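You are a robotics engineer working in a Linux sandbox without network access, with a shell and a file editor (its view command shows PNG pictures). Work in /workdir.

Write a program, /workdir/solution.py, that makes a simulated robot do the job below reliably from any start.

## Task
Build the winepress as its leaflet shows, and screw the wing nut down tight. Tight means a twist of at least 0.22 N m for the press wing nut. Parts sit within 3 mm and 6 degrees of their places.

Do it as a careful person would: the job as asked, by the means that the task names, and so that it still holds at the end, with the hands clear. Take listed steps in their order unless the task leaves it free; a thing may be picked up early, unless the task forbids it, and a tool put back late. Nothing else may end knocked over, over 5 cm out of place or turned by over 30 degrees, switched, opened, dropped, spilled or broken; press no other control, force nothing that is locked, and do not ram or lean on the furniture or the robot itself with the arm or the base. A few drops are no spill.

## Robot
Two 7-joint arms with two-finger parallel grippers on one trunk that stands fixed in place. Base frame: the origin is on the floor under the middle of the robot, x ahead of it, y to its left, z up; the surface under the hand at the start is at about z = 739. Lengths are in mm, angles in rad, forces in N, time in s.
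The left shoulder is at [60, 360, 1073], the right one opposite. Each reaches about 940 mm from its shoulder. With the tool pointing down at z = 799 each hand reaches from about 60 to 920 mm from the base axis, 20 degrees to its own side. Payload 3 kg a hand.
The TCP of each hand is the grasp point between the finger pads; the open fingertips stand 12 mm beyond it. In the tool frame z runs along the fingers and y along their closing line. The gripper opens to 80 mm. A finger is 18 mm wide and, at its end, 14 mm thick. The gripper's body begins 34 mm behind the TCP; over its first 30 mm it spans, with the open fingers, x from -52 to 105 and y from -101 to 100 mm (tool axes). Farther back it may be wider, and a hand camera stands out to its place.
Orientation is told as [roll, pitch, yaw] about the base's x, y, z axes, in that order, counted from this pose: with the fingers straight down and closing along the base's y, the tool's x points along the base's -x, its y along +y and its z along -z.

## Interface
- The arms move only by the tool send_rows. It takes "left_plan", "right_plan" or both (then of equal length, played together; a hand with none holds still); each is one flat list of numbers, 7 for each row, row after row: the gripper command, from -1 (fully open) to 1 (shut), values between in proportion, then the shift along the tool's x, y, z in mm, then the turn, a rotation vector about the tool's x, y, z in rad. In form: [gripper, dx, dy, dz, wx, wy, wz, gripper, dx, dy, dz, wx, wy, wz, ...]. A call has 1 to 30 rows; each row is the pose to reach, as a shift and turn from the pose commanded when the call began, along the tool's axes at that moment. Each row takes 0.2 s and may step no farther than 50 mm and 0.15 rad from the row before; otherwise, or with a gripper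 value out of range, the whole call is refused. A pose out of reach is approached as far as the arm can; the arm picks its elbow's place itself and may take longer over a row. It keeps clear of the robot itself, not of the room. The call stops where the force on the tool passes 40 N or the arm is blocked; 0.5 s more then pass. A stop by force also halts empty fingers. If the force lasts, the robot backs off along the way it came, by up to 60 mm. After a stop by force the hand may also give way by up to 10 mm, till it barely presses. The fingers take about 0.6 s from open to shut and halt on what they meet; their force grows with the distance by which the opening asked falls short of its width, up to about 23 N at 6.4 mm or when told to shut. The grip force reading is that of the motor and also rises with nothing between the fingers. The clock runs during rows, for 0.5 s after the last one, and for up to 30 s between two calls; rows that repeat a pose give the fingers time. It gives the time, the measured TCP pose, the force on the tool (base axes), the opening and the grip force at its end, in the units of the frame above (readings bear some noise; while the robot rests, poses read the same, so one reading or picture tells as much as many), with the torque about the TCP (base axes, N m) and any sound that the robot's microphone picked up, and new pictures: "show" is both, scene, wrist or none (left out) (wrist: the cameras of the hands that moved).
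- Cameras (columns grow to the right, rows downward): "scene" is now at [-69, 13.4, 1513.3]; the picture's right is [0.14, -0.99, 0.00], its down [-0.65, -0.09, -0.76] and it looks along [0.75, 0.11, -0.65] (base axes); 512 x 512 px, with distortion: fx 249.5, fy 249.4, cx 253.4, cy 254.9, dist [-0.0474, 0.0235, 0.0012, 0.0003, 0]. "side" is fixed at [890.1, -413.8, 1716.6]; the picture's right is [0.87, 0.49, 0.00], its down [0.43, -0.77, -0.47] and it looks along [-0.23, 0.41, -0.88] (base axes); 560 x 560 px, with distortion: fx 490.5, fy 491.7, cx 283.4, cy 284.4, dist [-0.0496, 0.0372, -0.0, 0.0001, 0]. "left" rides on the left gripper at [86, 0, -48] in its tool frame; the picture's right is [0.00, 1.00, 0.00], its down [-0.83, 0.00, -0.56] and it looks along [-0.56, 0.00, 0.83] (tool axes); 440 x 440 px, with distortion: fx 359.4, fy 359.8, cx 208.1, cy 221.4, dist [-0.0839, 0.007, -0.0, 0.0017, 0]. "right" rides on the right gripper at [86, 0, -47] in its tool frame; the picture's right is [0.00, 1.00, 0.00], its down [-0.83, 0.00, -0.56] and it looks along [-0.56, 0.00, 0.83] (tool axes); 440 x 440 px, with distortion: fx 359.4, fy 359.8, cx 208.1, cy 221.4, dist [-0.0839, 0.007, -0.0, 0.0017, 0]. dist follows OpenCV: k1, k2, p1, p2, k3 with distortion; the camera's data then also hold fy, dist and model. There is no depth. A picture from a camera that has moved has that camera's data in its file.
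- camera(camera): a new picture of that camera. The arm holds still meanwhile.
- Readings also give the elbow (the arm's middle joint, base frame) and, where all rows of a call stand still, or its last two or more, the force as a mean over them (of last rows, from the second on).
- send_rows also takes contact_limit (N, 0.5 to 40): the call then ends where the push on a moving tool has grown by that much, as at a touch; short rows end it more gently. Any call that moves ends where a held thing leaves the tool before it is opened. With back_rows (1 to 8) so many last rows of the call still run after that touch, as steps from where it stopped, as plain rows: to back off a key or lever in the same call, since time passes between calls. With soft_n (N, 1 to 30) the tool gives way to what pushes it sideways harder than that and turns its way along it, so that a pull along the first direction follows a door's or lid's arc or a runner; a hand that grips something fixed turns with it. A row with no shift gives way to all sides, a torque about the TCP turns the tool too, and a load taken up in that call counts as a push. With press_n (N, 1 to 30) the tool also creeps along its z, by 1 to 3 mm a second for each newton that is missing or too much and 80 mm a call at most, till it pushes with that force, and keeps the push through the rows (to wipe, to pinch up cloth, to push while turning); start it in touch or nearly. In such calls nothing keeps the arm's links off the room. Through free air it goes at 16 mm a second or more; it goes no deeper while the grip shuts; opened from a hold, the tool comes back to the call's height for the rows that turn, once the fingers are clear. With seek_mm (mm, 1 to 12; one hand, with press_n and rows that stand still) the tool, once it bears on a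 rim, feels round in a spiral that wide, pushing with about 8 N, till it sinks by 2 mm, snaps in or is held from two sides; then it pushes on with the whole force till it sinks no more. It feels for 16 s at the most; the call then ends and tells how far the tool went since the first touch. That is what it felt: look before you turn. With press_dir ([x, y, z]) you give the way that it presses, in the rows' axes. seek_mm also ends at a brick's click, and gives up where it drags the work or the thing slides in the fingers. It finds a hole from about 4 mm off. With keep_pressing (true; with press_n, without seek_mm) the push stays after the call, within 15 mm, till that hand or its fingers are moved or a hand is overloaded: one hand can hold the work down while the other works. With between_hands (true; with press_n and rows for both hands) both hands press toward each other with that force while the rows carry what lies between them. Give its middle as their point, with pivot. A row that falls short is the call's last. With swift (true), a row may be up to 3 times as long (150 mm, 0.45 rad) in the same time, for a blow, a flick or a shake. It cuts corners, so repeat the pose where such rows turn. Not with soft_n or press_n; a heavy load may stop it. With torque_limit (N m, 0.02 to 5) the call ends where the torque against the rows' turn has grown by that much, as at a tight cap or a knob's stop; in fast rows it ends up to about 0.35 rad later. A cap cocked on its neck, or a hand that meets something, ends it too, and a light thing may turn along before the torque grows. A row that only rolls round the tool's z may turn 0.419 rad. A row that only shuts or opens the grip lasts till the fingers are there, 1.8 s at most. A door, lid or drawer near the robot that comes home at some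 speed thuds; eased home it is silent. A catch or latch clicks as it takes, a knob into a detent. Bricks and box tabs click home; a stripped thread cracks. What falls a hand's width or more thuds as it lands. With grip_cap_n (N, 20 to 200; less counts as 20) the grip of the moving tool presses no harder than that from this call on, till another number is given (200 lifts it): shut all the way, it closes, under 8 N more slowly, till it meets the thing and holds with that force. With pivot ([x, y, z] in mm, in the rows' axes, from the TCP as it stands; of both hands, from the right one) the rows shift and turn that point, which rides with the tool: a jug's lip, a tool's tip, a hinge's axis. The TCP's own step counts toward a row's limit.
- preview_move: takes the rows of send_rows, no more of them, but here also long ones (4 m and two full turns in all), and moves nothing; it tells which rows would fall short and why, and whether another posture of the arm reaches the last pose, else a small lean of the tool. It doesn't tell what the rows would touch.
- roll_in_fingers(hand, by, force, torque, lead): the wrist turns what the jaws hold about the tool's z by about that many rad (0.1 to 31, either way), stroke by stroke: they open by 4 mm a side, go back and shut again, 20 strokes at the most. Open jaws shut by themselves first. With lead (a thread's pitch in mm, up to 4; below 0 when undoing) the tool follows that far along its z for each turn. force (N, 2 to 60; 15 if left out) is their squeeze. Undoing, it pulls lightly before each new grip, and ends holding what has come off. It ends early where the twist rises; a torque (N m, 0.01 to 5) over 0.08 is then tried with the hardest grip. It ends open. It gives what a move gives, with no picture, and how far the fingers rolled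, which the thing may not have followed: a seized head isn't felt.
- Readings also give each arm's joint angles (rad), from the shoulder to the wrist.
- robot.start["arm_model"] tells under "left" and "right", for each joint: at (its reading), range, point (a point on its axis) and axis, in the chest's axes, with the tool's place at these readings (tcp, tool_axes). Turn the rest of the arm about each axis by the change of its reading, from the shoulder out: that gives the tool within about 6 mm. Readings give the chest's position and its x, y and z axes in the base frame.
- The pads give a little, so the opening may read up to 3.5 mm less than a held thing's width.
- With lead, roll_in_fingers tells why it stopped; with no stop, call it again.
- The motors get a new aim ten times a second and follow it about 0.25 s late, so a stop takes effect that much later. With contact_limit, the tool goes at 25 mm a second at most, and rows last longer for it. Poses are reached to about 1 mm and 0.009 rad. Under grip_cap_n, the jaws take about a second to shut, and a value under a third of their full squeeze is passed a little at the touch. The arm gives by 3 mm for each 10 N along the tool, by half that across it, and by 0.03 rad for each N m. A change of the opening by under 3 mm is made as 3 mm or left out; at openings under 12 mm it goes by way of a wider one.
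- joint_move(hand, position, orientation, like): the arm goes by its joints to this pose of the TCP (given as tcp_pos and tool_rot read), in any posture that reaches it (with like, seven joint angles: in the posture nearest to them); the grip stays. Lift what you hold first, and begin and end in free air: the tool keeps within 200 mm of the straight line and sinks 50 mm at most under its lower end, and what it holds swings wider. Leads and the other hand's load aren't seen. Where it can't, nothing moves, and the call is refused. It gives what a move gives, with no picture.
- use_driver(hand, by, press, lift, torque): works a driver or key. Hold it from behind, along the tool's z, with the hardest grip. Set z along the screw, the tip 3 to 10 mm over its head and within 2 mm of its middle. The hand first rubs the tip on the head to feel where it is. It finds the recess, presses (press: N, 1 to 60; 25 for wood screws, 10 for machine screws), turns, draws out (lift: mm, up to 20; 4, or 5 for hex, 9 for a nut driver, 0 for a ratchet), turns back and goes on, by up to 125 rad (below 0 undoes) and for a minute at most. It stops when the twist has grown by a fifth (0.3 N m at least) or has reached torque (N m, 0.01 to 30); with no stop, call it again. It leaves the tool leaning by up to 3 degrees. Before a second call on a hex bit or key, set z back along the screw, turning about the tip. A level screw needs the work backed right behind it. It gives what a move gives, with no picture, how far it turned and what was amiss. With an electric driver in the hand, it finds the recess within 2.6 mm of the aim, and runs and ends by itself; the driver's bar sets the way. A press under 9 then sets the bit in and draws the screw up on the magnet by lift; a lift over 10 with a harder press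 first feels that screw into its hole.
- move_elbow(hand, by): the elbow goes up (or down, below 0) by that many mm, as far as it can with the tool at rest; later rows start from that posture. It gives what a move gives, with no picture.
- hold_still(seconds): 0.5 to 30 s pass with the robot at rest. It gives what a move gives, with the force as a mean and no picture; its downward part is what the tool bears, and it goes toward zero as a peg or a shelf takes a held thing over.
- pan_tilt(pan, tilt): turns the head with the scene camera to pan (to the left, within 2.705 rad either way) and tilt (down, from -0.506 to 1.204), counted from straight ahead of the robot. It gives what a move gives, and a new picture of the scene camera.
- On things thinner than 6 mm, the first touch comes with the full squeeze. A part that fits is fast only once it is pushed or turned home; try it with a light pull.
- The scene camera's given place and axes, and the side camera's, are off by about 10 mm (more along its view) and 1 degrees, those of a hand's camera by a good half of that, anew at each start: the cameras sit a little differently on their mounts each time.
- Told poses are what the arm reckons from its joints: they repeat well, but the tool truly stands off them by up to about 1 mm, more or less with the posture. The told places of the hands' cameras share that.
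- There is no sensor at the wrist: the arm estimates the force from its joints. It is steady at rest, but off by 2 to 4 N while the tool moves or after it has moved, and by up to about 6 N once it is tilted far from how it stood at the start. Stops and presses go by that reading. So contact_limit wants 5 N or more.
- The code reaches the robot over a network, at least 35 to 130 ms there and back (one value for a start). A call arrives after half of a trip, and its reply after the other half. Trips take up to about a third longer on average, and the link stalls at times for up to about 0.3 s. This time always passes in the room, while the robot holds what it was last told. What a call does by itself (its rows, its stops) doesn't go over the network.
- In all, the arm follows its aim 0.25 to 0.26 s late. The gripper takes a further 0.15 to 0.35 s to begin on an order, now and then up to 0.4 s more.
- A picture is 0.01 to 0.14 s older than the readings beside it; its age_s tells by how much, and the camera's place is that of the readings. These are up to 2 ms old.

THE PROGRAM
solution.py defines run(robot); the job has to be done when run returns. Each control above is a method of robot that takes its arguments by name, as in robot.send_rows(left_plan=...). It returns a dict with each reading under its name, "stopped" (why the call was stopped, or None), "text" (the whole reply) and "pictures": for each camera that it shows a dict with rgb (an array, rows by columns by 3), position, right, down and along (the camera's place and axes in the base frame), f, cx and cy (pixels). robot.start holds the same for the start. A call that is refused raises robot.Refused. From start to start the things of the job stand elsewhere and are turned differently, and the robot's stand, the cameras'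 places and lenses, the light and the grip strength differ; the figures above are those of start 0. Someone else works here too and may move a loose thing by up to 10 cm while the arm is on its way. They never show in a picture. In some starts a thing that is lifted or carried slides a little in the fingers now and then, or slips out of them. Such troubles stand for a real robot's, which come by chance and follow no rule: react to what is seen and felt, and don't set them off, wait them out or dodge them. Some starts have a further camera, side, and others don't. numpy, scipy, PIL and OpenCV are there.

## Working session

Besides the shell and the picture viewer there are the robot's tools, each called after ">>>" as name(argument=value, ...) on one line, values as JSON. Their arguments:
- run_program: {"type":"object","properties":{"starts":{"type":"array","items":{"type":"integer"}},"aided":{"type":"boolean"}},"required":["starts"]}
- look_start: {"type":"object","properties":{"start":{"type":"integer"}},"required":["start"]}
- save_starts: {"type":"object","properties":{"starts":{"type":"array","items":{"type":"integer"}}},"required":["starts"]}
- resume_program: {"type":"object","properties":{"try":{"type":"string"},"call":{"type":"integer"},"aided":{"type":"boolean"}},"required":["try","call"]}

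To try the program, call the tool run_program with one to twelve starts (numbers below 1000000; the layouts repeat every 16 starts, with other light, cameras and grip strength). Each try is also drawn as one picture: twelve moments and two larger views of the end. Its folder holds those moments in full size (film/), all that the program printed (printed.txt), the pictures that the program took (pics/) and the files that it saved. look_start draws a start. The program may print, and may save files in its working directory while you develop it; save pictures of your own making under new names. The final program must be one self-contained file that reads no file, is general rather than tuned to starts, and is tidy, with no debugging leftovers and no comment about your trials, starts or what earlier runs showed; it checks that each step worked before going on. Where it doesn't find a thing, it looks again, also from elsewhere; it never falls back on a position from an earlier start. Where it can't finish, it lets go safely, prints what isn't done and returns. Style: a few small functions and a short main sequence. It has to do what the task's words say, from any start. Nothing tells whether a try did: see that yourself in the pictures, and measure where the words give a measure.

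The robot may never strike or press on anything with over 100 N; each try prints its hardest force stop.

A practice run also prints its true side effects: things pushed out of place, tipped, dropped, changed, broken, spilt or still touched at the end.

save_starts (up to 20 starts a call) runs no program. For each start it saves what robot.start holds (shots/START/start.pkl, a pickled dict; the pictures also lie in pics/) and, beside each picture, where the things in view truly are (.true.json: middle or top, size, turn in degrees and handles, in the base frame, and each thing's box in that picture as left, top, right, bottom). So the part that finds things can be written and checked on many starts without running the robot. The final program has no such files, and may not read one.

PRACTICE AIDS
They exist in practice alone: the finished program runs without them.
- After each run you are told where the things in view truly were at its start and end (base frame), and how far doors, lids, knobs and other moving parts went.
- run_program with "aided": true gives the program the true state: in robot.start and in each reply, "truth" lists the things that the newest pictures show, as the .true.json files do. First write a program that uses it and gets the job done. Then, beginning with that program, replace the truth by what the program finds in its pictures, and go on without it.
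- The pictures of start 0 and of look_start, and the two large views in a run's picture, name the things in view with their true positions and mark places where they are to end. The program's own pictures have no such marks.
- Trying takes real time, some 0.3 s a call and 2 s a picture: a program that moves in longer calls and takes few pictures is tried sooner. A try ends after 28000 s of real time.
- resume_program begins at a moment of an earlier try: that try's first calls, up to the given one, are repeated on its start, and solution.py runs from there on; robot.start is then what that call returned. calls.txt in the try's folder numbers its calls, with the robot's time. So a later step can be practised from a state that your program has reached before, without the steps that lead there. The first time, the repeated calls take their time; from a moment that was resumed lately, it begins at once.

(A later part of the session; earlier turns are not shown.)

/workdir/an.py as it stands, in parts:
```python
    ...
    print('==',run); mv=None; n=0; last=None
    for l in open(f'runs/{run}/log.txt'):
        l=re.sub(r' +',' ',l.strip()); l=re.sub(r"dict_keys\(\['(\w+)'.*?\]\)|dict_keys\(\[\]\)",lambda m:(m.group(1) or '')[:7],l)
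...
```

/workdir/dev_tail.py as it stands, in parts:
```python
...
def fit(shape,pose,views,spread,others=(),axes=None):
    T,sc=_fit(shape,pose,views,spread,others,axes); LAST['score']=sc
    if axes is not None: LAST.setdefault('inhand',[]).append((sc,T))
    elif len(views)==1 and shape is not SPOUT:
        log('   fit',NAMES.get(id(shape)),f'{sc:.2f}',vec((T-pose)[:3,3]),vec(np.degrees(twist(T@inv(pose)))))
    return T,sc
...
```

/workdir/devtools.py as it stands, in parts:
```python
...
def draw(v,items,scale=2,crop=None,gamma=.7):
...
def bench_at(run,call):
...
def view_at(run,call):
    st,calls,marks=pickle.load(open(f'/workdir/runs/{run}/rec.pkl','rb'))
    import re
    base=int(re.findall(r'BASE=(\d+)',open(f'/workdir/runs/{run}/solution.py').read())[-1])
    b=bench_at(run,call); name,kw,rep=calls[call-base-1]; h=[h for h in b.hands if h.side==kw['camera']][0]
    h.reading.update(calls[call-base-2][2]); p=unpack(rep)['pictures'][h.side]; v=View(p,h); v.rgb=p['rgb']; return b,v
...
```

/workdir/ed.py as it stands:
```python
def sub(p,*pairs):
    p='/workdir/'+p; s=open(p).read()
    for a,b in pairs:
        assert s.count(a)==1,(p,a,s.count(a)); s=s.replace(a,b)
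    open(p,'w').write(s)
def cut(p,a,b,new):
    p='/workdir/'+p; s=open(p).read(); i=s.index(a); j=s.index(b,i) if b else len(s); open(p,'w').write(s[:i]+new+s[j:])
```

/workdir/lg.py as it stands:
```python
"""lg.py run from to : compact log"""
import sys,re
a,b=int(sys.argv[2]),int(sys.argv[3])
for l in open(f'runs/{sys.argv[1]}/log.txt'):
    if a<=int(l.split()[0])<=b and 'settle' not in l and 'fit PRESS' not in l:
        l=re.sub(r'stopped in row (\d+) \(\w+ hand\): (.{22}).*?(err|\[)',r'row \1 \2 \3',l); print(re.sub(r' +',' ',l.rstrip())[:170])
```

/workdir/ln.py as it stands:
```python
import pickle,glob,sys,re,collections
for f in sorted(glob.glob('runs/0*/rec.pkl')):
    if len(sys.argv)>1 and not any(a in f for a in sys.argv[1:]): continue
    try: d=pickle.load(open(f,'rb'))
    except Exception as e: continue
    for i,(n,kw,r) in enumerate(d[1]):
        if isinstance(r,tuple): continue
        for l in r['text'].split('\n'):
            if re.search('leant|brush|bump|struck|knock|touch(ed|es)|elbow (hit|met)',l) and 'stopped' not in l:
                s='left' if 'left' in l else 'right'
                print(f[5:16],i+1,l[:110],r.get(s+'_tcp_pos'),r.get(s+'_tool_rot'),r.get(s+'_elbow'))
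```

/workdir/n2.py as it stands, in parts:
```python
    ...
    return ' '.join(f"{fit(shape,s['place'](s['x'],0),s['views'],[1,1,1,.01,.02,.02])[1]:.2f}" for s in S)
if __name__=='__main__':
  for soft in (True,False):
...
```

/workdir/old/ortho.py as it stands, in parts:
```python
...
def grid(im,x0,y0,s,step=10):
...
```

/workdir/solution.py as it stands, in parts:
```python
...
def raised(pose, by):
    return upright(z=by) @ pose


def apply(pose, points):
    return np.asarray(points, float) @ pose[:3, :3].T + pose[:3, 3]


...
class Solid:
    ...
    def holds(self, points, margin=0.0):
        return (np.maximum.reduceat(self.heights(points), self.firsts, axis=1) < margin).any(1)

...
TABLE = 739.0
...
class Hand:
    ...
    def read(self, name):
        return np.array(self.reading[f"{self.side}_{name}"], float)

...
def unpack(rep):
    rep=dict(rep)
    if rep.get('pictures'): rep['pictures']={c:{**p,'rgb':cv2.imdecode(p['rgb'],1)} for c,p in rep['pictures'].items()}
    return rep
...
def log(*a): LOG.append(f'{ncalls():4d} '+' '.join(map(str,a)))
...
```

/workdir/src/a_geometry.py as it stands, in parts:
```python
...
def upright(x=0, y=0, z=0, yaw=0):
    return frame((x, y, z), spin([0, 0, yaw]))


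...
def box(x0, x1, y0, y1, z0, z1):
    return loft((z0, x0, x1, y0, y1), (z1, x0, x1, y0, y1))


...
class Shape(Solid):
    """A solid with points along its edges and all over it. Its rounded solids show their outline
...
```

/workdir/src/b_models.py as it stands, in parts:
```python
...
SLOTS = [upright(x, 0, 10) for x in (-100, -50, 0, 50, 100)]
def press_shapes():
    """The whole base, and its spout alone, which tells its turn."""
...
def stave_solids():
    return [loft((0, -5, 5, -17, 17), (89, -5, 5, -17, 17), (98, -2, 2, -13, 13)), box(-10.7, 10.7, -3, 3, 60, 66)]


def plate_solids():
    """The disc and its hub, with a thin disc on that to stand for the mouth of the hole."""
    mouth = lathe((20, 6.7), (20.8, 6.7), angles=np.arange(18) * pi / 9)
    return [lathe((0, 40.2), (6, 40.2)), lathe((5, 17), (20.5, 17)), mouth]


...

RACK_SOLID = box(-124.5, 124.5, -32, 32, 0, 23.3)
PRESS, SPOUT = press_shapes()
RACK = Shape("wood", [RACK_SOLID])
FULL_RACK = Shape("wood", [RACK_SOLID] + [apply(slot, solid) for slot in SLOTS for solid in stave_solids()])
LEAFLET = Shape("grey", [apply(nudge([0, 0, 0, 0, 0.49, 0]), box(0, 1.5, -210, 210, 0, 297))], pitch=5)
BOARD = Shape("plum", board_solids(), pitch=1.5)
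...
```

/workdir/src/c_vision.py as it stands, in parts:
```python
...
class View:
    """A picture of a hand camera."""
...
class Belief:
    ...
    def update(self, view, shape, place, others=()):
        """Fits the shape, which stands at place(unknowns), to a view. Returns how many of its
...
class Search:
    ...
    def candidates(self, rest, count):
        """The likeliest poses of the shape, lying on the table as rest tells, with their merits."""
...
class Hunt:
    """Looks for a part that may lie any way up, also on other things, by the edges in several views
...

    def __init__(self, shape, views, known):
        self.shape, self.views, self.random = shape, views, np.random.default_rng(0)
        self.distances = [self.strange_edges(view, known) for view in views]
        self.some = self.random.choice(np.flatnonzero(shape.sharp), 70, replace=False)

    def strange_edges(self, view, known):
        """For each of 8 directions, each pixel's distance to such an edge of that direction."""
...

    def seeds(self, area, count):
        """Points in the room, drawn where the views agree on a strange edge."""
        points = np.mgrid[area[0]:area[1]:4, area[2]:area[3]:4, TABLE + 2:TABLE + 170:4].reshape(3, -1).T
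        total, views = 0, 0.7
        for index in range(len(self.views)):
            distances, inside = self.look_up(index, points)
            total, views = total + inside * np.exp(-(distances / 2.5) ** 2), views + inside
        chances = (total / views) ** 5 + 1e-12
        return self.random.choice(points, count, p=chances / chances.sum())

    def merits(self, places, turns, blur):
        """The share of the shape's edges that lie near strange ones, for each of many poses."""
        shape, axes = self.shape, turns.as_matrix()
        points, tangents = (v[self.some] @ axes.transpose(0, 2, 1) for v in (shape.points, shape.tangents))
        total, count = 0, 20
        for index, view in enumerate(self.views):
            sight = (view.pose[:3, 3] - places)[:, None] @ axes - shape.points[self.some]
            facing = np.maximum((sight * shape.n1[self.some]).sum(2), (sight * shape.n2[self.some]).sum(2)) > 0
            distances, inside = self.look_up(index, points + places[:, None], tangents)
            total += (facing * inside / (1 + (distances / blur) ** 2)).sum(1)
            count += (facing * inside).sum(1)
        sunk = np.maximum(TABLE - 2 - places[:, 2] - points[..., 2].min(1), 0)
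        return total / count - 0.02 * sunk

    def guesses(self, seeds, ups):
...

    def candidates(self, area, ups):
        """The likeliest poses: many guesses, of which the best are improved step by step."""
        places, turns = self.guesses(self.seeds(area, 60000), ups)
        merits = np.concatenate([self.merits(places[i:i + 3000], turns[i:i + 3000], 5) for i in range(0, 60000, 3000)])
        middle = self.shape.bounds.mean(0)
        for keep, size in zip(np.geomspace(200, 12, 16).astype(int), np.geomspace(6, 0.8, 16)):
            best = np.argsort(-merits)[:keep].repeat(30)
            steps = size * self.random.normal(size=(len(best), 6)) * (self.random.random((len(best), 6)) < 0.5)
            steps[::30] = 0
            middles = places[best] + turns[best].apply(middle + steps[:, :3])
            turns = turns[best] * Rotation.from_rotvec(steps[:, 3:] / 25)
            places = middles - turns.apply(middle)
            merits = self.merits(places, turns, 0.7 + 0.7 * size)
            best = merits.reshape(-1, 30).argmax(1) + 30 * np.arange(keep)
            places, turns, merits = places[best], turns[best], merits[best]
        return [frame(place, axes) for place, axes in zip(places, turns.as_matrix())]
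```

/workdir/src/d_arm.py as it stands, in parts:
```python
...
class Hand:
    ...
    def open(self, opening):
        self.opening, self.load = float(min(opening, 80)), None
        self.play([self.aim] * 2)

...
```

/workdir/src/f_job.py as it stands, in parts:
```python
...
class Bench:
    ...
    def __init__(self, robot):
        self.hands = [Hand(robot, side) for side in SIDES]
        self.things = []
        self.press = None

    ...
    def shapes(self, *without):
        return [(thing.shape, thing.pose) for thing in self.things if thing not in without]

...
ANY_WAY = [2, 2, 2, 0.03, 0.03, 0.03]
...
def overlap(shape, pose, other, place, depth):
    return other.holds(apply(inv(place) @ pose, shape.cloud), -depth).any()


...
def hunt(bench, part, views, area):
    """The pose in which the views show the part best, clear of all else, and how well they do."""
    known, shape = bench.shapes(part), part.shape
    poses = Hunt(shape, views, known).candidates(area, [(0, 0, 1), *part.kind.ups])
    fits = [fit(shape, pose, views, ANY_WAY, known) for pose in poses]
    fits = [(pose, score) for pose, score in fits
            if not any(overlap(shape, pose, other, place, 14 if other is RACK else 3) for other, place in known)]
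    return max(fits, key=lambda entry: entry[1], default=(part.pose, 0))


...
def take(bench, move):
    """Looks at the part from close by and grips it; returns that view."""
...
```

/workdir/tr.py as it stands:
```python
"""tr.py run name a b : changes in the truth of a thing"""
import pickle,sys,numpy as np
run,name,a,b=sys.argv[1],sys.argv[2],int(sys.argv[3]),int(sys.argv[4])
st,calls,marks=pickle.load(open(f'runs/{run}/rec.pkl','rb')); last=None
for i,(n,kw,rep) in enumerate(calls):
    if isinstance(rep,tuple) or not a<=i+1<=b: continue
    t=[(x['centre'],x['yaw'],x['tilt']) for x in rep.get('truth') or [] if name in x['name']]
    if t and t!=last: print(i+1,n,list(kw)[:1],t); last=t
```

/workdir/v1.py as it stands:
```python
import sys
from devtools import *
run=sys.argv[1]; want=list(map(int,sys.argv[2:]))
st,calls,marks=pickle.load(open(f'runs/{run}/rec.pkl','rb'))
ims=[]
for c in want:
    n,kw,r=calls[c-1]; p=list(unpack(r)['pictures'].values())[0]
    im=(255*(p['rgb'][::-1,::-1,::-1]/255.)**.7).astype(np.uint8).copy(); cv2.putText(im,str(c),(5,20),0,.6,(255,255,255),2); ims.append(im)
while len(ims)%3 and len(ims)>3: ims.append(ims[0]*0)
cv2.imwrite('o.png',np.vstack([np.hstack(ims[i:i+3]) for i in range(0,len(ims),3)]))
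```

```bash
cd /workdir && python lg.py 026_start32 672 770 | cut -c1-190; python tr.py 026_start32 block 200 712 | cut -c1-160 | tail -12; python lg.py 026_start32 190 350 | grep -E "MOVE|stands|held"
```

```text
 672 set_in 0.2
 677 fit STAVE 0.69 (0.6 0.5 1.3) (-0.4 -0.4 -0.0)
 677 stands [69.6 0.5 57.3 y180 l-0.4,-0.4] ([789.0, 100.0, 844.0], 0.0, 0)
 677 MOVE stave left w10 tilt 0.00 [698.3 257.7 749.1 y180 l0.0,0.1] -> [664.4 59.6 795.0 y-144 l-0.0,0.0]
 683 fit STAVE 0.68 (-0.3 1.0 0.5) (-0.0 0.0 0.0)
 695 gap 9.2 force 27.3
 704 held 0.69 (-0.5 -0.4 -1.4) (0.2 -1.3 0.0)
 710 set_in 1.0
 715 fit STAVE 0.88 (-1.2 -0.1 1.3) (-0.4 0.3 -0.1)
 715 stands [-57.0 -40.7 57.3 y-144 l-0.4,0.3] ([664.0, 59.0, 844.0], 36.0, 0)
 715 MOVE stave left w10 tilt 0.15 [615.4 -104.3 748.6 y-176 l-0.1,-0.2] -> [776.1 59.7 795.0 y144 l-0.0,0.0]
 721 fit STAVE 0.69 (0.0 0.5 0.3) (-0.0 0.1 -0.7)
 733 gap 9.2 force 27.4
 742 held 0.78 (1.1 -0.8 -2.4) (0.4 -1.0 -0.2)
 745 held 0.76 (0.2 0.3 -0.4) (0.0 -0.1 -0.2)
 751 NOT IN 2.9
 757 held 0.81 (0.4 0.5 -0.3) (-0.4 0.1 -0.0)
 760 play left dict_keys(['press_n', 'seek_mm', 'press_dir']) None err (-0.7 1.7 2.3) F (-1.8 -4.4 8.7) z 891.2
 760 seek t: 1024.0 left_tcp_pos: [773.1, 58.9, 891.2] left_tool_rot: [-0.002, 0.147, -2.208] left_force: [-1.8, -4.4, 8.7] left_mean force: [-0.64, -0.66, 7.4] left_torq
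 760 set_in 2.2
 765 fit STAVE 0.84 (0.9 -0.1 1.9) (-0.5 0.3 -0.7)
 765 stands [56.7 -40.6 57.9 y143 l-0.5,0.3] ([776.0, 59.0, 844.0], -37.0, 0)
 765 MOVE hoop left w29 tilt 0.20 [720.3 432.4 739.0 y158 l-0.1,-0.0] -> [720.2 100.3 861.0 y90 l-0.0,0.0]
283 send_rows ['left_plan'] [([589.0, -238.0, 978.0], 0.0, 0), ([693.0, 101.0, 864.0], 90.0, 0), ([720.0, 75.0, 839.0], 0.0, 0)]
284 send_rows ['left_plan'] [([712.0, 61.0, 975.0], -120.0, 11), ([693.0, 101.0, 864.0], 90.0, 0), ([720.0, 75.0, 839.0], 0.0, 0)]
285 send_rows ['left_plan'] [([745.0, 101.0, 977.0], -90.0, 0), ([693.0, 101.0, 864.0], 90.0, 0), ([720.0, 75.0, 839.0], 0.0, 0)]
286 send_rows ['left_plan'] [([745.0, 101.0, 905.0], -91.0, 0), ([693.0, 101.0, 864.0], 90.0, 0), ([720.0, 75.0, 839.0], 0.0, 0)]
289 send_rows ['left_plan'] [([745.0, 101.0, 880.0], -91.0, 0), ([693.0, 101.0, 864.0], 90.0, 0), ([720.0, 75.0, 839.0], 0.0, 0)]
290 hold_still ['seconds'] [([745.0, 100.0, 880.0], -91.0, 0), ([693.0, 101.0, 864.0], 90.0, 0), ([720.0, 75.0, 839.0], 0.0, 0)]
292 send_rows ['left_plan'] [([745.0, 100.0, 872.0], -90.0, 0), ([693.0, 101.0, 864.0], 90.0, 0), ([720.0, 75.0, 839.0], 0.0, 0)]
293 send_rows ['left_plan'] [([746.0, 100.0, 872.0], -90.0, 1), ([693.0, 101.0, 864.0], 90.0, 0), ([720.0, 75.0, 839.0], 0.0, 0)]
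296 send_rows ['left_plan'] [([747.0, 100.0, 871.0], -90.0, 0), ([693.0, 101.0, 864.0], 90.0, 0), ([720.0, 75.0, 839.0], 0.0, 0)]
297 send_rows ['left_plan'] [([747.0, 100.0, 864.0], -90.0, 0), ([694.0, 101.0, 864.0], 90.0, 0), ([720.0, 75.0, 839.0], 0.0, 0)]
711 send_rows ['left_plan'] [([748.0, 100.0, 864.0], -90.0, 0), ([697.0, 103.0, 864.0], 91.0, 1), ([723.0, 75.0, 839.0], 0.0, 0)]
712 send_rows ['left_plan'] [([748.0, 100.0, 864.0], -90.0, 0), ([697.0, 103.0, 864.0], 91.0, 0), ([723.0, 75.0, 839.0], 0.0, 0)]
 199 stands [0.3 26.3 84.3 y180 l0.0,-0.4]
 199 MOVE block right w20.2 tilt 0.30 [805.6 -224.3 739.0 y-172 l-0.0,0.0] -> [694.1 100.2 849.0 y-90 l-0.0,0.0]
 222 held 0.91 (-0.3 0.2 -0.5) (-0.1 0.1 0.1)
 231 stands [-26.8 0.5 109.3 y-90 l0.1,-0.2] ([693.0, 101.0, 864.0], 90.0, 0)
 231 MOVE block right w30 tilt 0.50 RELAY [770.6 -176.4 739.0 y-177 l-0.0,0.0] -> [590.0 -240.0 739.0 y180 l0.0,0.0]
 254 held 0.84 (0.3 -0.3 -0.4) (0.1 0.3 0.1)
 260 stands [590.0 -239.9 738.5 y180 l0.1,0.1] ([591.0, -238.0, 754.0], 0.0, 0)
 260 MOVE block left w20.2 tilt 0.30 [590.0 -239.9 738.5 y180 l0.1,0.1] -> [746.3 100.3 849.0 y90 l-0.0,0.0]
 291 held 0.87 (-0.1 0.1 -0.2) (-0.1 0.3 0.3)
 302 stands [26.8 -0.7 110.0 y90 l-0.6,0.0] ([747.0, 100.0, 864.0], -90.0, 0)
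 302 MOVE stave left w34 tilt 0.35 [898.2 256.4 748.9 y180 l0.0,0.1] -> [698.9 165.8 794.9 y108 l-0.0,0.0]
 331 held 0.93 (-1.5 -0.5 -0.2) (0.1 -0.5 -0.1)
 334 held 0.93 (0.1 0.0 -0.2) (0.0 -0.0 -0.1)
 345 stands [-21.1 65.0 57.9 y108 l0.3,0.1] ([699.0, 165.0, 844.0], -72.0, 0)
 345 MOVE stave right w10 tilt 0.30 [815.0 -91.3 749.4 y-176 l-0.1,-0.2] -> [741.6 34.6 795.0 y108 l-0.0,0.0]
```

```bash
cd /workdir && for f in runs/02[1-6]*/log.txt runs/019*/log.txt; do awk -v f=$f '/MOVE block [a-z]* w(30|5) /{print substr(f,6,11), $0; n=1; next} /MOVE/{n=0} n&&/gap|SLIP|held|HELD/{print "      ",$0}' $f; done | sed 's/  */ /g' | cut -c1-125
```

```text
021_start19 241 MOVE block right w30 tilt 0.50 RELAY [822.7 -167.1 739.7 y-173 l-0.0,0.0] -> [610.0 -260.0 739.0 y180 l0.0,0.
 258 gap 28.4 force 24.7
 264 held 0.86 (-0.4 -0.3 0.1) (-0.1 0.2 0.1)
 267 held 0.87 (-0.2 0.1 0.3) (-0.1 -0.0 -0.0)
024_start21 260 MOVE block right w30 tilt 0.50 RELAY [782.8 -200.8 739.9 y177 l-0.0,0.0] -> [590.0 -200.0 739.0 y180 l0.0,0.0
 281 gap 29.0 force 24.3
 287 held 0.88 (0.3 0.7 -0.1) (0.1 0.0 0.1)
024_start21 328 MOVE block right w30 tilt 0.50 RELAY [798.7 -157.8 739.7 y175 l0.0,0.0] -> [590.0 -200.0 739.0 y180 l0.0,0.0]
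 349 gap 29.0 force 24.4
 355 held 0.89 (0.9 -0.6 0.4) (0.0 0.0 0.1)
024_start23 267 MOVE block right w30 tilt 0.50 RELAY [822.2 -155.6 739.5 y-12 l0.0,0.0] -> [590.0 -220.0 739.0 y0 l0.0,0.0]
 284 gap 29.0 force 21.0
 290 held 0.86 (-0.5 1.0 -0.4) (-0.3 0.2 -0.0)
024_start24 157 MOVE block right w30 tilt 0.20 RELAY [802.7 -233.2 739.9 y-177 l-0.0,0.0] -> [590.0 -20.0 739.0 y180 l0.0,0.0
 170 gap 28.8 force 29.1
 174 SLIPPED stopped in row 6 (right hand): the held thing left the tool; the commanded pose is now the measured one [590.1 -
024_start24 265 MOVE block right w30 tilt 0.50 RELAY [840.0 -184.1 740.0 y177 l0.0,0.0] -> [590.0 -220.0 739.0 y180 l0.0,0.0]
 286 gap 28.6 force 28.8
 292 held 0.91 (-2.3 1.7 -0.2) (-0.2 0.1 0.0)
 295 held 0.91 (0.6 0.2 -0.3) (0.1 0.2 0.1)
024_start27 154 MOVE block right w30 tilt 0.50 RELAY [767.3 -324.9 739.1 y-177 l0.0,0.0] -> [590.0 -240.0 739.0 y180 l0.0,0.0
 170 gap 28.6 force 34.3
 176 held 0.89 (0.1 0.2 -0.0) (0.3 0.4 -0.5)
024_start27 292 MOVE block right w5 tilt 0.50 RELAY [856.4 -178.3 739.5 y173 l0.0,0.0] -> [630.0 -240.0 739.0 y180 l0.0,0.0]
 307 gap 3.4 force 34.0
 313 held 0.55 (-0.7 -2.7 1.8) (0.9 -0.2 -1.3)
 316 held 0.58 (-0.2 -0.3 0.5) (0.2 0.3 -0.1)
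026_start29 266 MOVE block right w30 tilt 0.50 RELAY [828.8 -174.8 739.0 y-170 l-0.0,0.0] -> [650.0 -240.0 739.0 y-45 l0.0,0.
 284 gap 28.7 force 29.2
 293 held 0.84 (-0.3 -0.3 -0.1) (0.0 0.2 -0.1)
026_start32 231 MOVE block right w30 tilt 0.50 RELAY [770.6 -176.4 739.0 y-177 l-0.0,0.0] -> [590.0 -240.0 739.0 y180 l0.0,0.
 245 gap 28.8 force 26.8
 254 held 0.84 (0.3 -0.3 -0.4) (0.1 0.3 0.1)
026_start33 640 MOVE block right w30 tilt 0.50 RELAY [805.0 -160.7 739.0 y9 l0.0,0.0] -> [590.0 -220.0 739.0 y0 l0.0,0.0]
 655 gap 28.4 force 36.0
 664 held 0.86 (-0.0 -0.7 0.2) (0.2 0.3 0.2)
026_start34 272 MOVE block right w30 tilt 0.50 RELAY [831.0 -167.8 739.0 y-22 l0.0,0.0] -> [590.0 -220.0 739.0 y0 l0.0,0.0]
 290 gap 28.6 force 30.5
 291 SLIPPED stopped in row 3 (right hand): the held thing left the tool; the commanded pose is now the measured one [830.6 -
026_start34 430 MOVE block right w30 tilt 0.50 RELAY [832.8 -168.8 738.6 y-22 l0.2,0.2] -> [590.0 -220.0 739.0 y0 l0.0,0.0]
 445 gap 28.6 force 31.0
 446 SLIPPED stopped in row 3 (right hand): the held thing left the tool; the commanded pose is now the measured one [832.9 -
026_start38 276 MOVE block right w30 tilt 0.50 RELAY [828.5 -160.3 739.0 y-30 l0.0,-0.0] -> [590.0 -220.0 739.0 y0 l0.0,0.0]
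 291 gap 28.9 force 22.2
 300 held 0.86 (-0.3 -0.1 -0.1) (0.2 0.5 -0.5)
026_start41 235 MOVE block right w30 tilt 0.50 RELAY [745.4 -167.1 739.0 y6 l0.0,0.0] -> [590.0 -260.0 739.0 y0 l0.0,0.0]
 253 gap 28.7 force 26.5
 262 held 0.85 (-0.1 -0.7 -0.2) (0.0 0.4 0.0)
```

```bash
cd /workdir && python v1.py 026_start34 278 298 304 309 315 437
```

```text
Traceback (most recent call last):
  File "/workdir/v1.py", line 7, in <module>
    n,kw,r=calls[c-1]; p=list(unpack(r)['pictures'].values())[0]
                         ~~~~~~~~~~~~~~~~~~~~~~~~~~~~~~~~~~~~^^^
IndexError: list index out of range
```

```bash
cd /workdir && grep camera runs/026_start34/calls.txt | awk '$1>270 && $1<320{printf "%s ",$1}'; echo; python v1.py 026_start34 278 $(grep camera runs/026_start34/calls.txt | awk '$1>290 && $1<316{printf "%s ",$1}') 437; python - <<'E'
import pickle
st,calls,marks=pickle.load(open('runs/026_start34/rec.pkl','rb'))
for i in range(279,292):
    n,kw,r=calls[i]
    if 't' in r: print(i+1,n[:4],r['t'],r['right_tcp_pos'],r['right_tool_rot'],r['right_force'],r['right_finger_gap'],r['stopped'])
E
```

```text
272 278 300 305 310 315 
280 send 399.8 [831.9, -167.7, 806.7] [-0.003, 0.503, -1.956] [-0.1, 1.9, 0.1] 38.1 None
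281 send 400.7 [830.9, -167.4, 806.9] [-0.003, 0.504, -1.956] [-0.2, 2.2, -0.4] 38.1 None
282 send 401.7 [831.7, -168.2, 807.3] [0.002, 0.496, -1.946] [1.5, 2.1, -1.5] 38.1 None
283 send 402.7 [831.5, -166.8, 807.2] [0.002, 0.496, -1.946] [1.4, 1.8, -1.6] 38.1 None
284 send 404.8 [831.3, -167.2, 780.8] [0.002, 0.496, -1.946] [0.3, 3.1, 0.5] 38.1 None
285 send 405.8 [831.5, -167.3, 779.3] [0.002, 0.496, -1.946] [0.6, 3.5, 1.3] 37.8 None
286 send 406.8 [831.6, -167.4, 779.3] [-0.002, 0.505, -1.954] [-1.1, 3.2, 5.9] 37.8 None
287 send 407.8 [831.5, -167.5, 779.3] [-0.002, 0.505, -1.954] [0.7, 4.1, 2.7] 37.8 None
288 send 408.7 [831.4, -167.4, 779.3] [0.002, 0.496, -1.946] [1.1, 4.3, 2.3] 38.1 None
289 send 409.7 [831.4, -167.6, 779.3] [0.002, 0.496, -1.946] [1.3, 4.6, 4.1] 38.1 None
290 send 411.1 [831.4, -167.6, 779.3] [0.0, 0.497, -1.951] [0.9, 4.8, 6.0] 28.6 None
291 send 412.1 [830.6, -168.3, 793.1] [0.0, 0.496, -1.951] [1.3, 2.8, -2.1] 0.0 stopped in row 3 (right hand): the held thing left the tool; the commanded pose is now the measured one
292 send 413.3 [830.7, -168.2, 793.6] [0.002, 0.496, -1.951] [1.3, 2.9, -1.7] 8.1 None
```

View /workdir/o.png

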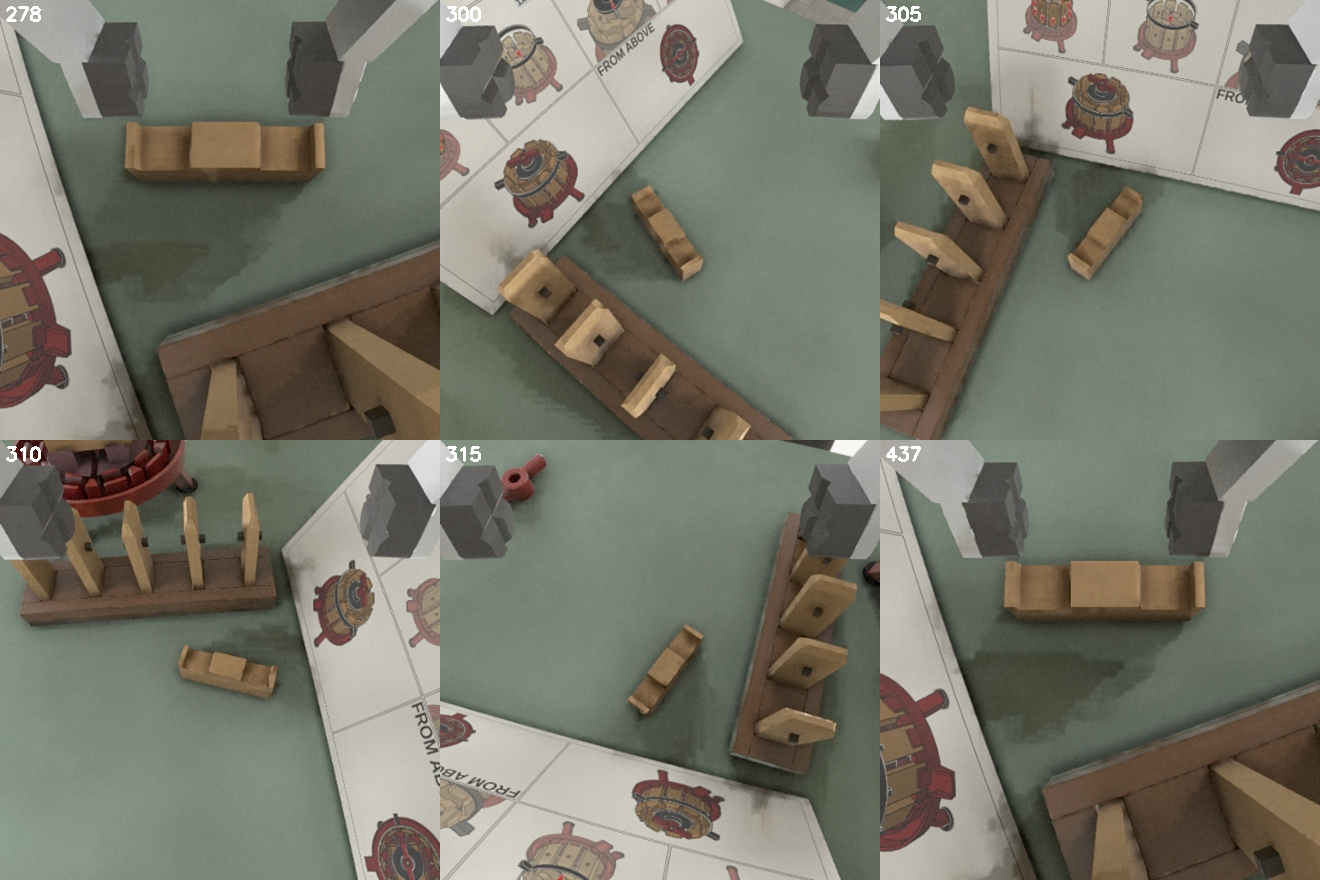

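```bash
cd /workdir
cat > th.py <<'E'
"""offline hunt test"""
import sys,re
from devtools import *
def cases(pats):
    for f in sorted(glob.glob('runs/02[1-9]*/rec.pkl')+glob.glob('runs/0[3-9]*/rec.pkl')):
        run=f.split('/')[1]
        if pats and not any(p in run for p in pats): continue
        base=int(re.findall(r'BASE=(\d+)',open(f'runs/{run}/solution.py').read())[-1])
        st,calls,marks=pickle.load(open(f,'rb'))
        hunts=[(int(l.split()[0]),int(l.split()[3 if 'wing' not in l else 4]),l) for l in open(f'runs/{run}/log.txt') if ' HUNT ' in l]
        for c,k,l in hunts:
            if k>4: continue
            ms=[(n,m) for n,m in marks if n<c and m['arg']]
            if not ms: continue
            b=bench_at(run,ms[-1][0]); part=b.things[ms[-1][1]['arg'][0]]
            idx=[i for i in range(c-base) if calls[i][0]=='camera'][-k:]; views=[]
            for i in idx:
                h=[h for h in b.hands if h.side==calls[i][1]['camera']][0]; h.reading.update(calls[i-1][2]); p=unpack(calls[i][2])['pictures'][h.side]
                v=View(p,h); v.rgb=p['rgb']; views.append(v)
            # the spot is where the views' axes meet
            A=sum(np.eye(3)-np.outer(v.told[:3,2],v.told[:3,2]) for v in views); B=sum((np.eye(3)-np.outer(v.told[:3,2],v.told[:3,2]))@v.told[:3,3] for v in views)
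            spot=np.linalg.solve(A,B)
            yield run,c,b,part,views,spot,l
if __name__=='__main__':
    for run,c,b,part,views,spot,l in cases(sys.argv[1:]):
        part.pose=raised(part.pose,-500); t=time.time()
        pose,sc=hunt(b,part,views,np.repeat(spot[:2],2)+[-190,190,-190,190])
        old=re.search(r'(\d\.\d\d) \[(\S+) (\S+) (\S+)',l).groups()
        print(run,c,part.kind.name,'old',old[0],*[round(float(x)) for x in old[1:]],'new %.2f'%sc,*pose[:3,3].round().astype(int),'up %.2f'%pose[2,2],'%.0fs'%(time.time()-t),flush=True)
E
python - <<'E'
from ed import sub
sub('src/c_vision.py',
("""    def __init__(self, shape, views, known):
        self.shape, self.views, self.random = shape, views, np.random.default_rng(0)
        self.distances = [self.strange_edges(view, known) for view in views]
        self.some = self.random.choice(np.flatnonzero(shape.sharp), 70, replace=False)
""","""    def __init__(self, shape, views, area, known):
        self.shape, self.views, self.random = shape, views, np.random.default_rng(0)
        self.distances = [self.strange_edges(view, known) for view in views]
        self.some = self.random.choice(np.flatnonzero(shape.sharp), 70, replace=False)
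        self.grid = np.moveaxis(np.mgrid[area[0]:area[1]:4, area[2]:area[3]:4, TABLE - 6:TABLE + 170:4], 0, 3)
        self.taken = self.grid[..., 2] < TABLE - 3
        for other, pose in known:
            local = apply(inv(pose), self.grid)
            near = ((local > other.bounds[0]) & (local < other.bounds[1])).all(3)
            pieces = np.array_split(local[near], 20)
            self.taken[near] |= np.concatenate([other.holds(piece, -2) for piece in pieces])
"""),
("""    def seeds(self, area, count):
        \"\"\"Points in the room, drawn where the views agree on a strange edge.\"\"\"
        points = np.mgrid[area[0]:area[1]:4, area[2]:area[3]:4, TABLE + 2:TABLE + 170:4].reshape(3, -1).T
""","""    def seeds(self, count):
        \"\"\"Points in the room, drawn where the views agree on a strange edge.\"\"\"
        points = self.grid[~self.taken]
"""),
("""        \"\"\"The share of the shape's edges that lie near strange ones, for each of many poses.\"\"\"""",
"""        \"\"\"For each of many poses, the share of the shape's edges that lie near strange ones, less the
        share that lies in other things.\"\"\""""),
("""        sunk = np.maximum(TABLE - 2 - places[:, 2] - points[..., 2].min(1), 0)
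        return total / count - 0.02 * sunk
""","""        cells = ((points + places[:, None] - self.grid[0, 0, 0]) / 4).round().astype(int)
        return total / count - self.taken.take(np.ravel_multi_index(cells.T, self.taken.shape, "clip")).mean(0)
"""),
("    def candidates(self, area, ups):","    def candidates(self, ups):"),
("self.seeds(area, 60000)","self.seeds(60000)"))
sub('src/f_job.py',("Hunt(shape, views, known).candidates(area, [(0, 0, 1), *part.kind.ups])","Hunt(shape, views, area, known).candidates([(0, 0, 1), *part.kind.ups])"))
E
(python th.py 021 024 025 > h1.txt 2>&1 &  python th.py 026 > h2.txt 2>&1; wait); cat h1.txt h2.txt
```

```text
021_start19 542 stave old 0.85 706 -101 752 new 0.77 706 -101 752 up 1.00 17s
024_start20 392 stave old 0.75 730 -93 749 new 0.61 730 -93 750 up 1.00 17s
024_start20 672 stave old 0.87 612 288 749 new 0.52 755 291 759 up 0.05 18s
024_start21 118 board old 0.86 613 -194 739 new 0.86 613 -194 739 up 1.00 19s
024_start21 523 stave old 0.71 824 275 749 new 0.63 824 276 749 up 1.00 18s
024_start21 982 wing nut old 0.39 725 1 794 new 0.41 727 3 796 up -0.00 16s
024_start21 1097 wing nut old 0.85 545 -309 760 new 0.86 545 -309 760 up -1.00 16s
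024_start23 118 board old 0.89 587 -201 739 new 0.89 587 -201 739 up 1.00 20s
024_start23 529 stave old 0.87 757 -62 750 new 0.71 757 -62 750 up 1.00 18s
024_start24 198 block old 0.91 594 -16 739 new 0.91 594 -16 739 up 1.00 17s
024_start24 769 plate old 0.84 865 457 739 new 0.84 865 457 739 up 1.00 15s
024_start24 810 plate old 0.86 864 451 739 new 0.86 864 451 739 up 1.00 15s
024_start27 90 board old 0.89 658 -236 738 new 0.89 658 -237 738 up 1.00 17s
024_start27 371 block old 0.87 630 -240 738 new 0.87 630 -240 738 up 1.00 16s
024_start27 759 stave old 0.84 533 292 742 new 0.84 533 292 742 up 0.11 14s
026_start29 221 block old 0.89 800 -443 739 new 0.89 800 -443 739 up 1.00 17s
026_start29 521 stave old 0.77 739 255 748 new 0.68 739 255 749 up 1.00 16s
026_start31 758 hoop old 0.73 689 509 739 new 0.72 689 509 739 up 1.00 19s
026_start31 801 hoop old 0.64 688 508 738 new 0.65 688 508 739 up 1.00 19s
026_start31 848 hoop old 0.71 690 149 864 new 0.71 698 143 851 up 0.79 21s
026_start32 607 stave old 0.75 747 256 750 new 0.67 747 256 750 up 1.00 16s
026_start32 855 plate old 0.81 870 449 740 new 0.81 870 449 740 up 1.00 11s
026_start33 193 block old 0.00 797 -221 239 new 0.86 853 -210 739 up 1.00 16s
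026_start33 308 block old 0.60 853 -210 767 new 0.84 853 -211 739 up 1.00 17s
026_start33 525 block old 0.84 592 -220 769 new 0.85 592 -220 769 up -1.00 16s
026_start34 159 block old 0.92 757 -396 739 new 0.92 757 -396 739 up 1.00 16s
026_start34 315 block old 0.00 831 -168 252 new 0.88 833 -169 739 up 1.00 14s
026_start34 430 block old 0.90 833 -169 739 new 0.90 833 -169 739 up 1.00 16s
026_start34 470 block old 0.00 832 -169 254 new 0.89 833 -169 739 up 1.00 15s
026_start34 582 block old 0.00 832 -169 254 new 0.00 832 -169 254 up 1.00 15s
026_start41 317 block old 0.82 589 -257 738 new 0.81 589 -257 739 up 1.00 12s
026_start41 846 plate old 0.87 822 368 740 new 0.87 822 368 740 up 1.00 13s
```

```bash
cd /workdir && python - <<'E'
from ed import sub
sub('src/b_models.py',
("""RACK_SOLID = box(-124.5, 124.5, -32, 32, 0, 23.3)
PRESS, SPOUT = press_shapes()
RACK = Shape("wood", [RACK_SOLID])
FULL_RACK = Shape("wood", [RACK_SOLID] + [apply(slot, solid) for slot in SLOTS for solid in stave_solids()])
""","""PRESS, SPOUT = press_shapes()
RACK, FULL_RACK = rack_shapes()
"""),
("def plate_solids():","""def rack_shapes():
    \"\"\"The empty rack, and one that is full of staves.\"\"\"
    ends = [-124.5, *(slot[0, 3] + side for slot in SLOTS for side in (-5.8, 5.8)), 124.5]
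    bars = [box(x0, x1, -32, 32, 0, 23.3) for x0, x1 in np.reshape(ends, (-1, 2))]
    rails = [box(-124.5, 124.5, 17.8 * side, 32 * side, 0, 23.3) for side in (-1, 1)]
    staves = [apply(slot, solid) for slot in SLOTS for solid in stave_solids()]
    return (Shape("wood", [box(-124.5, 124.5, -32, 32, 0, 10), *bars, *rails]),
            Shape("wood", [box(-124.5, 124.5, -32, 32, 0, 23.3), *staves]))


def plate_solids():"""))
sub('src/f_job.py',("overlap(shape, pose, other, place, 14 if other is RACK else 3)","overlap(shape, pose, other, place, 3)"))
E
cat > v2.py <<'E'
import sys
from devtools import *
ims=[]
for run,c in (('026_start46',812),('026_start46',826),('026_start34',305)):
    b,v=view_at(run,c); ims.append(draw(v,[(t.shape,t.pose) for t in b.things if t.shape is RACK],scale=2))
cv2.imwrite('o.png',np.hstack([ims[1],ims[2]]))
E
python v2.py
```

```text
(no output)
```

View /workdir/o.png

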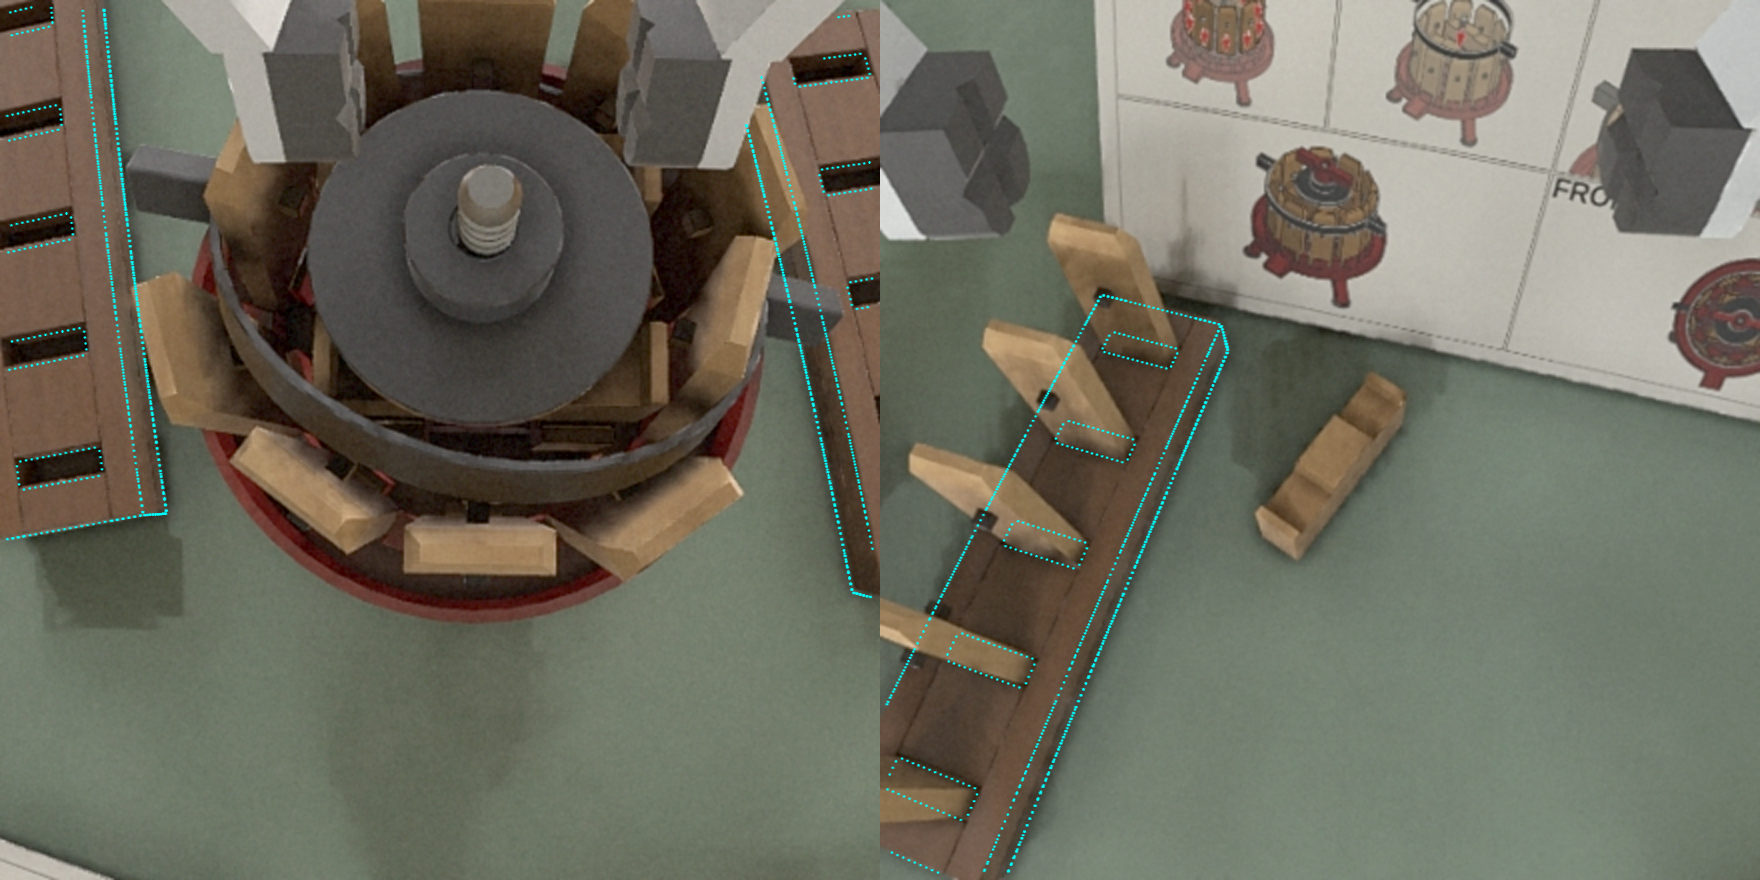

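```bash
cd /workdir && (python th.py 021 024 025 > h1.txt 2>&1 &  python th.py 026 > h2.txt 2>&1; wait); cat h1.txt h2.txt | grep -E "stave|block"; python - <<'E'
import glob,re,collections,numpy as np
D=collections.defaultdict(list)
for f in glob.glob('runs/02[4-9]*/log.txt'):
    L=[l.split() for l in open(f)]
    for a,b in zip(L,L[1:]):
        if a[1]=='fit': D[a[2],'inspect' if b[1]=='stands' else 'take' if b[1]=='gap' else 'other'].append(float(a[3]))
        if a[1] in('held','HELD'): D['held',''].append(float(a[2]) if a[2]!='unseen' else -float(a[3]))
for k,v in sorted(D.items()): print(k,len(v),np.sort(v)[:9],np.median(v))
E
```

```text
021_start19 542 stave old 0.85 706 -101 752 new 0.84 706 -101 752 up 1.00 18s
024_start20 392 stave old 0.75 730 -93 749 new 0.75 730 -93 749 up 1.00 16s
024_start20 672 stave old 0.87 612 288 749 new 0.32 742 288 770 up 0.19 16s
024_start21 523 stave old 0.71 824 275 749 new 0.70 824 276 749 up 1.00 15s
024_start23 529 stave old 0.87 757 -62 750 new 0.86 757 -62 749 up 1.00 13s
024_start24 198 block old 0.91 594 -16 739 new 0.91 594 -16 739 up 1.00 16s
024_start27 371 block old 0.87 630 -240 738 new 0.87 630 -240 738 up 1.00 16s
024_start27 759 stave old 0.84 533 292 742 new 0.84 533 292 742 up 0.11 21s
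026_start29 221 block old 0.89 800 -443 739 new 0.89 800 -443 739 up 1.00 15s
026_start29 521 stave old 0.77 739 255 748 new 0.76 739 255 748 up 1.00 15s
026_start32 607 stave old 0.75 747 256 750 new 0.75 747 256 750 up 1.00 15s
026_start33 193 block old 0.00 797 -221 239 new 0.71 853 -210 768 up -1.00 16s
026_start33 308 block old 0.60 853 -210 767 new 0.84 853 -211 739 up 1.00 16s
026_start33 525 block old 0.84 592 -220 769 new 0.85 592 -220 769 up -1.00 14s
026_start34 159 block old 0.92 757 -396 739 new 0.92 757 -396 739 up 1.00 16s
026_start34 315 block old 0.00 831 -168 252 new 0.87 833 -169 739 up 1.00 16s
026_start34 430 block old 0.90 833 -169 739 new 0.90 833 -169 739 up 1.00 16s
026_start34 470 block old 0.00 832 -169 254 new 0.90 834 -169 739 up 1.00 20s
026_start34 582 block old 0.00 832 -169 254 new 0.43 641 322 805 up -0.06 15s
026_start41 317 block old 0.82 589 -257 738 new 0.81 589 -257 739 up 1.00 19s
('BLOCK', 'inspect') 71 [0.54 0.68 0.7  0.72 0.72 0.74 0.77 0.77 0.77] 0.89
('BLOCK', 'other') 4 [0.   0.   0.05 0.47] 0.025
('BLOCK', 'take') 76 [0.55 0.72 0.75 0.79 0.8  0.8  0.8  0.8  0.81] 0.91
('BOARD', 'inspect') 31 [0.77 0.78 0.8  0.81 0.81 0.82 0.84 0.85 0.85] 0.88
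('BOARD', 'other') 2 [0.   0.03] 0.015
('BOARD', 'take') 32 [0.82 0.83 0.83 0.85 0.85 0.88 0.88 0.89 0.89] 0.915
('HOOP', 'inspect') 20 [0.56 0.56 0.58 0.61 0.61 0.62 0.63 0.65 0.67] 0.68
('HOOP', 'other') 1 [0.] 0.0
('HOOP', 'take') 22 [0.51 0.54 0.61 0.61 0.63 0.64 0.65 0.65 0.66] 0.66
('NUT', 'inspect') 145 [0.64 0.66 0.72 0.75 0.76 0.76 0.76 0.77 0.77] 0.82
('NUT', 'other') 2 [0.43 0.7 ] 0.565
('NUT', 'take') 17 [0.62 0.62 0.64 0.65 0.65 0.67 0.68 0.68 0.7 ] 0.7
('PLATE', 'inspect') 13 [0.69 0.71 0.74 0.77 0.77 0.78 0.79 0.79 0.79] 0.79
('PLATE', 'other') 4 [0.68 0.74 0.78 0.8 ] 0.76
('PLATE', 'take') 15 [0.67 0.68 0.71 0.71 0.72 0.72 0.72 0.75 0.76] 0.75
('PRESS', 'other') 760 [0.49 0.5  0.5  0.53 0.57 0.58 0.58 0.58 0.58] 0.79
('STAVE', 'inspect') 121 [0.58 0.65 0.68 0.69 0.7  0.7  0.71 0.72 0.72] 0.87
('STAVE', 'other') 1 [0.49] 0.49
('STAVE', 'take') 127 [0.52 0.54 0.56 0.58 0.59 0.6  0.63 0.64 0.64] 0.87
('held', '') 396 [0.42 0.47 0.47 0.48 0.49 0.5  0.51 0.51 0.52] 0.8
```

```bash
cd /workdir && cat > th2.py <<'E'
from th import *
for run,c,b,part,views,spot,l in cases(['024_start20','026_start33']):
    if c not in (672,193): continue
    part.pose=raised(part.pose,-500); known=b.shapes(part)
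    area=np.repeat(spot[:2],2)+[-190,190,-190,190]
    H=Hunt(part.shape,views,area,known)
    T=upright(612,288,749,np.radians(float(re.search(r' y(-?\d+)',l).group(1)))) if c==672 else upright(853,-210.5,739,np.radians(-7))
    T,sc=fit(part.shape,T,views,ANY_WAY,known)
    m=lambda T,bl:H.merits(T[None,:3,3],Rotation.from_matrix(T[None,:3,:3]),bl)[0]
    print(c,'true',round(sc,2),[round(m(T,bl),2) for bl in (5,2.5,1.2)])
    for k in range(3):
        P=H.candidates([(0,0,1),*part.kind.ups])
        print([(apply(p,part.shape.bounds.mean(0)).round().astype(int).tolist(),round(p[2,2],1),round(m(p,5),2),round(m(p,1.2),2)) for p in P[::3]])
E
python th2.py
```

```text
672 true 0.86 [np.float64(0.8), np.float64(0.68), np.float64(0.52)]
[([625, 286, 808], np.float64(1.0), np.float64(0.77), np.float64(0.45)), ([689, 291, 773], np.float64(0.1), np.float64(0.79), np.float64(0.44)), ([653, 289, 796], np.float64(0.6), np.float64(0.77), np.float64(0.44)), ([651, 289, 774], np.float64(-0.3), np.float64(0.77), np.float64(0.43))]
[([612, 289, 797], np.float64(1.0), np.float64(0.81), np.float64(0.54)), ([710, 293, 771], np.float64(-0.0), np.float64(0.76), np.float64(0.45)), ([651, 290, 795], np.float64(0.6), np.float64(0.77), np.float64(0.44)), ([693, 291, 770], np.float64(0.1), np.float64(0.79), np.float64(0.44))]
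[([689, 291, 774], np.float64(0.1), np.float64(0.79), np.float64(0.45)), ([694, 287, 773], np.float64(0.0), np.float64(0.78), np.float64(0.45)), ([678, 281, 785], np.float64(0.2), np.float64(0.78), np.float64(0.44)), ([695, 290, 774], np.float64(-0.1), np.float64(0.78), np.float64(0.43))]
193 true 0.85 [np.float64(0.88), np.float64(0.83), np.float64(0.73)]
[([853, -211, 754], np.float64(-1.0), np.float64(0.85), np.float64(0.63)), ([799, -85, 779], np.float64(1.0), np.float64(0.8), np.float64(0.43)), ([756, -85, 776], np.float64(0.0), np.float64(0.78), np.float64(0.42)), ([759, -85, 774], np.float64(0.2), np.float64(0.78), np.float64(0.41))]
[([852, -211, 754], np.float64(1.0), np.float64(0.89), np.float64(0.71)), ([853, -210, 753], np.float64(-1.0), np.float64(0.86), np.float64(0.67)), ([749, -85, 771], np.float64(-0.0), np.float64(0.79), np.float64(0.44)), ([764, -84, 777], np.float64(-0.3), np.float64(0.78), np.float64(0.43))]
[([853, -211, 754], np.float64(1.0), np.float64(0.89), np.float64(0.73)), ([853, -211, 754], np.float64(1.0), np.float64(0.89), np.float64(0.7)), ([749, -85, 773], np.float64(0.0), np.float64(0.79), np.float64(0.42)), ([798, -84, 777], np.float64(1.0), np.float64(0.79), np.float64(0.42))]
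```

```bash
cd /workdir && cat > th3.py <<'E'
from th import *
for run,c,b,part,views,spot,l in cases(['024_start20']):
    if c!=672: continue
    part.pose=raised(part.pose,-500); known=b.shapes(part)
    H=Hunt(part.shape,views,np.repeat(spot[:2],2)+[-190,190,-190,190],known); ims=[]
    for v,d in zip(views,H.distances):
        im=(255*(v.rgb[:,:,::-1]/255.)**.7).astype(np.uint8); im[d.min(0)==0]=(255,255,0); ims.append(cv2.resize(im[::-1,::-1],None,fx=1.5,fy=1.5))
    cv2.imwrite('o.png',np.vstack([np.hstack(ims[:2]),np.hstack(ims[2:])]))
E
python th3.py
```

```text
(no output)
```

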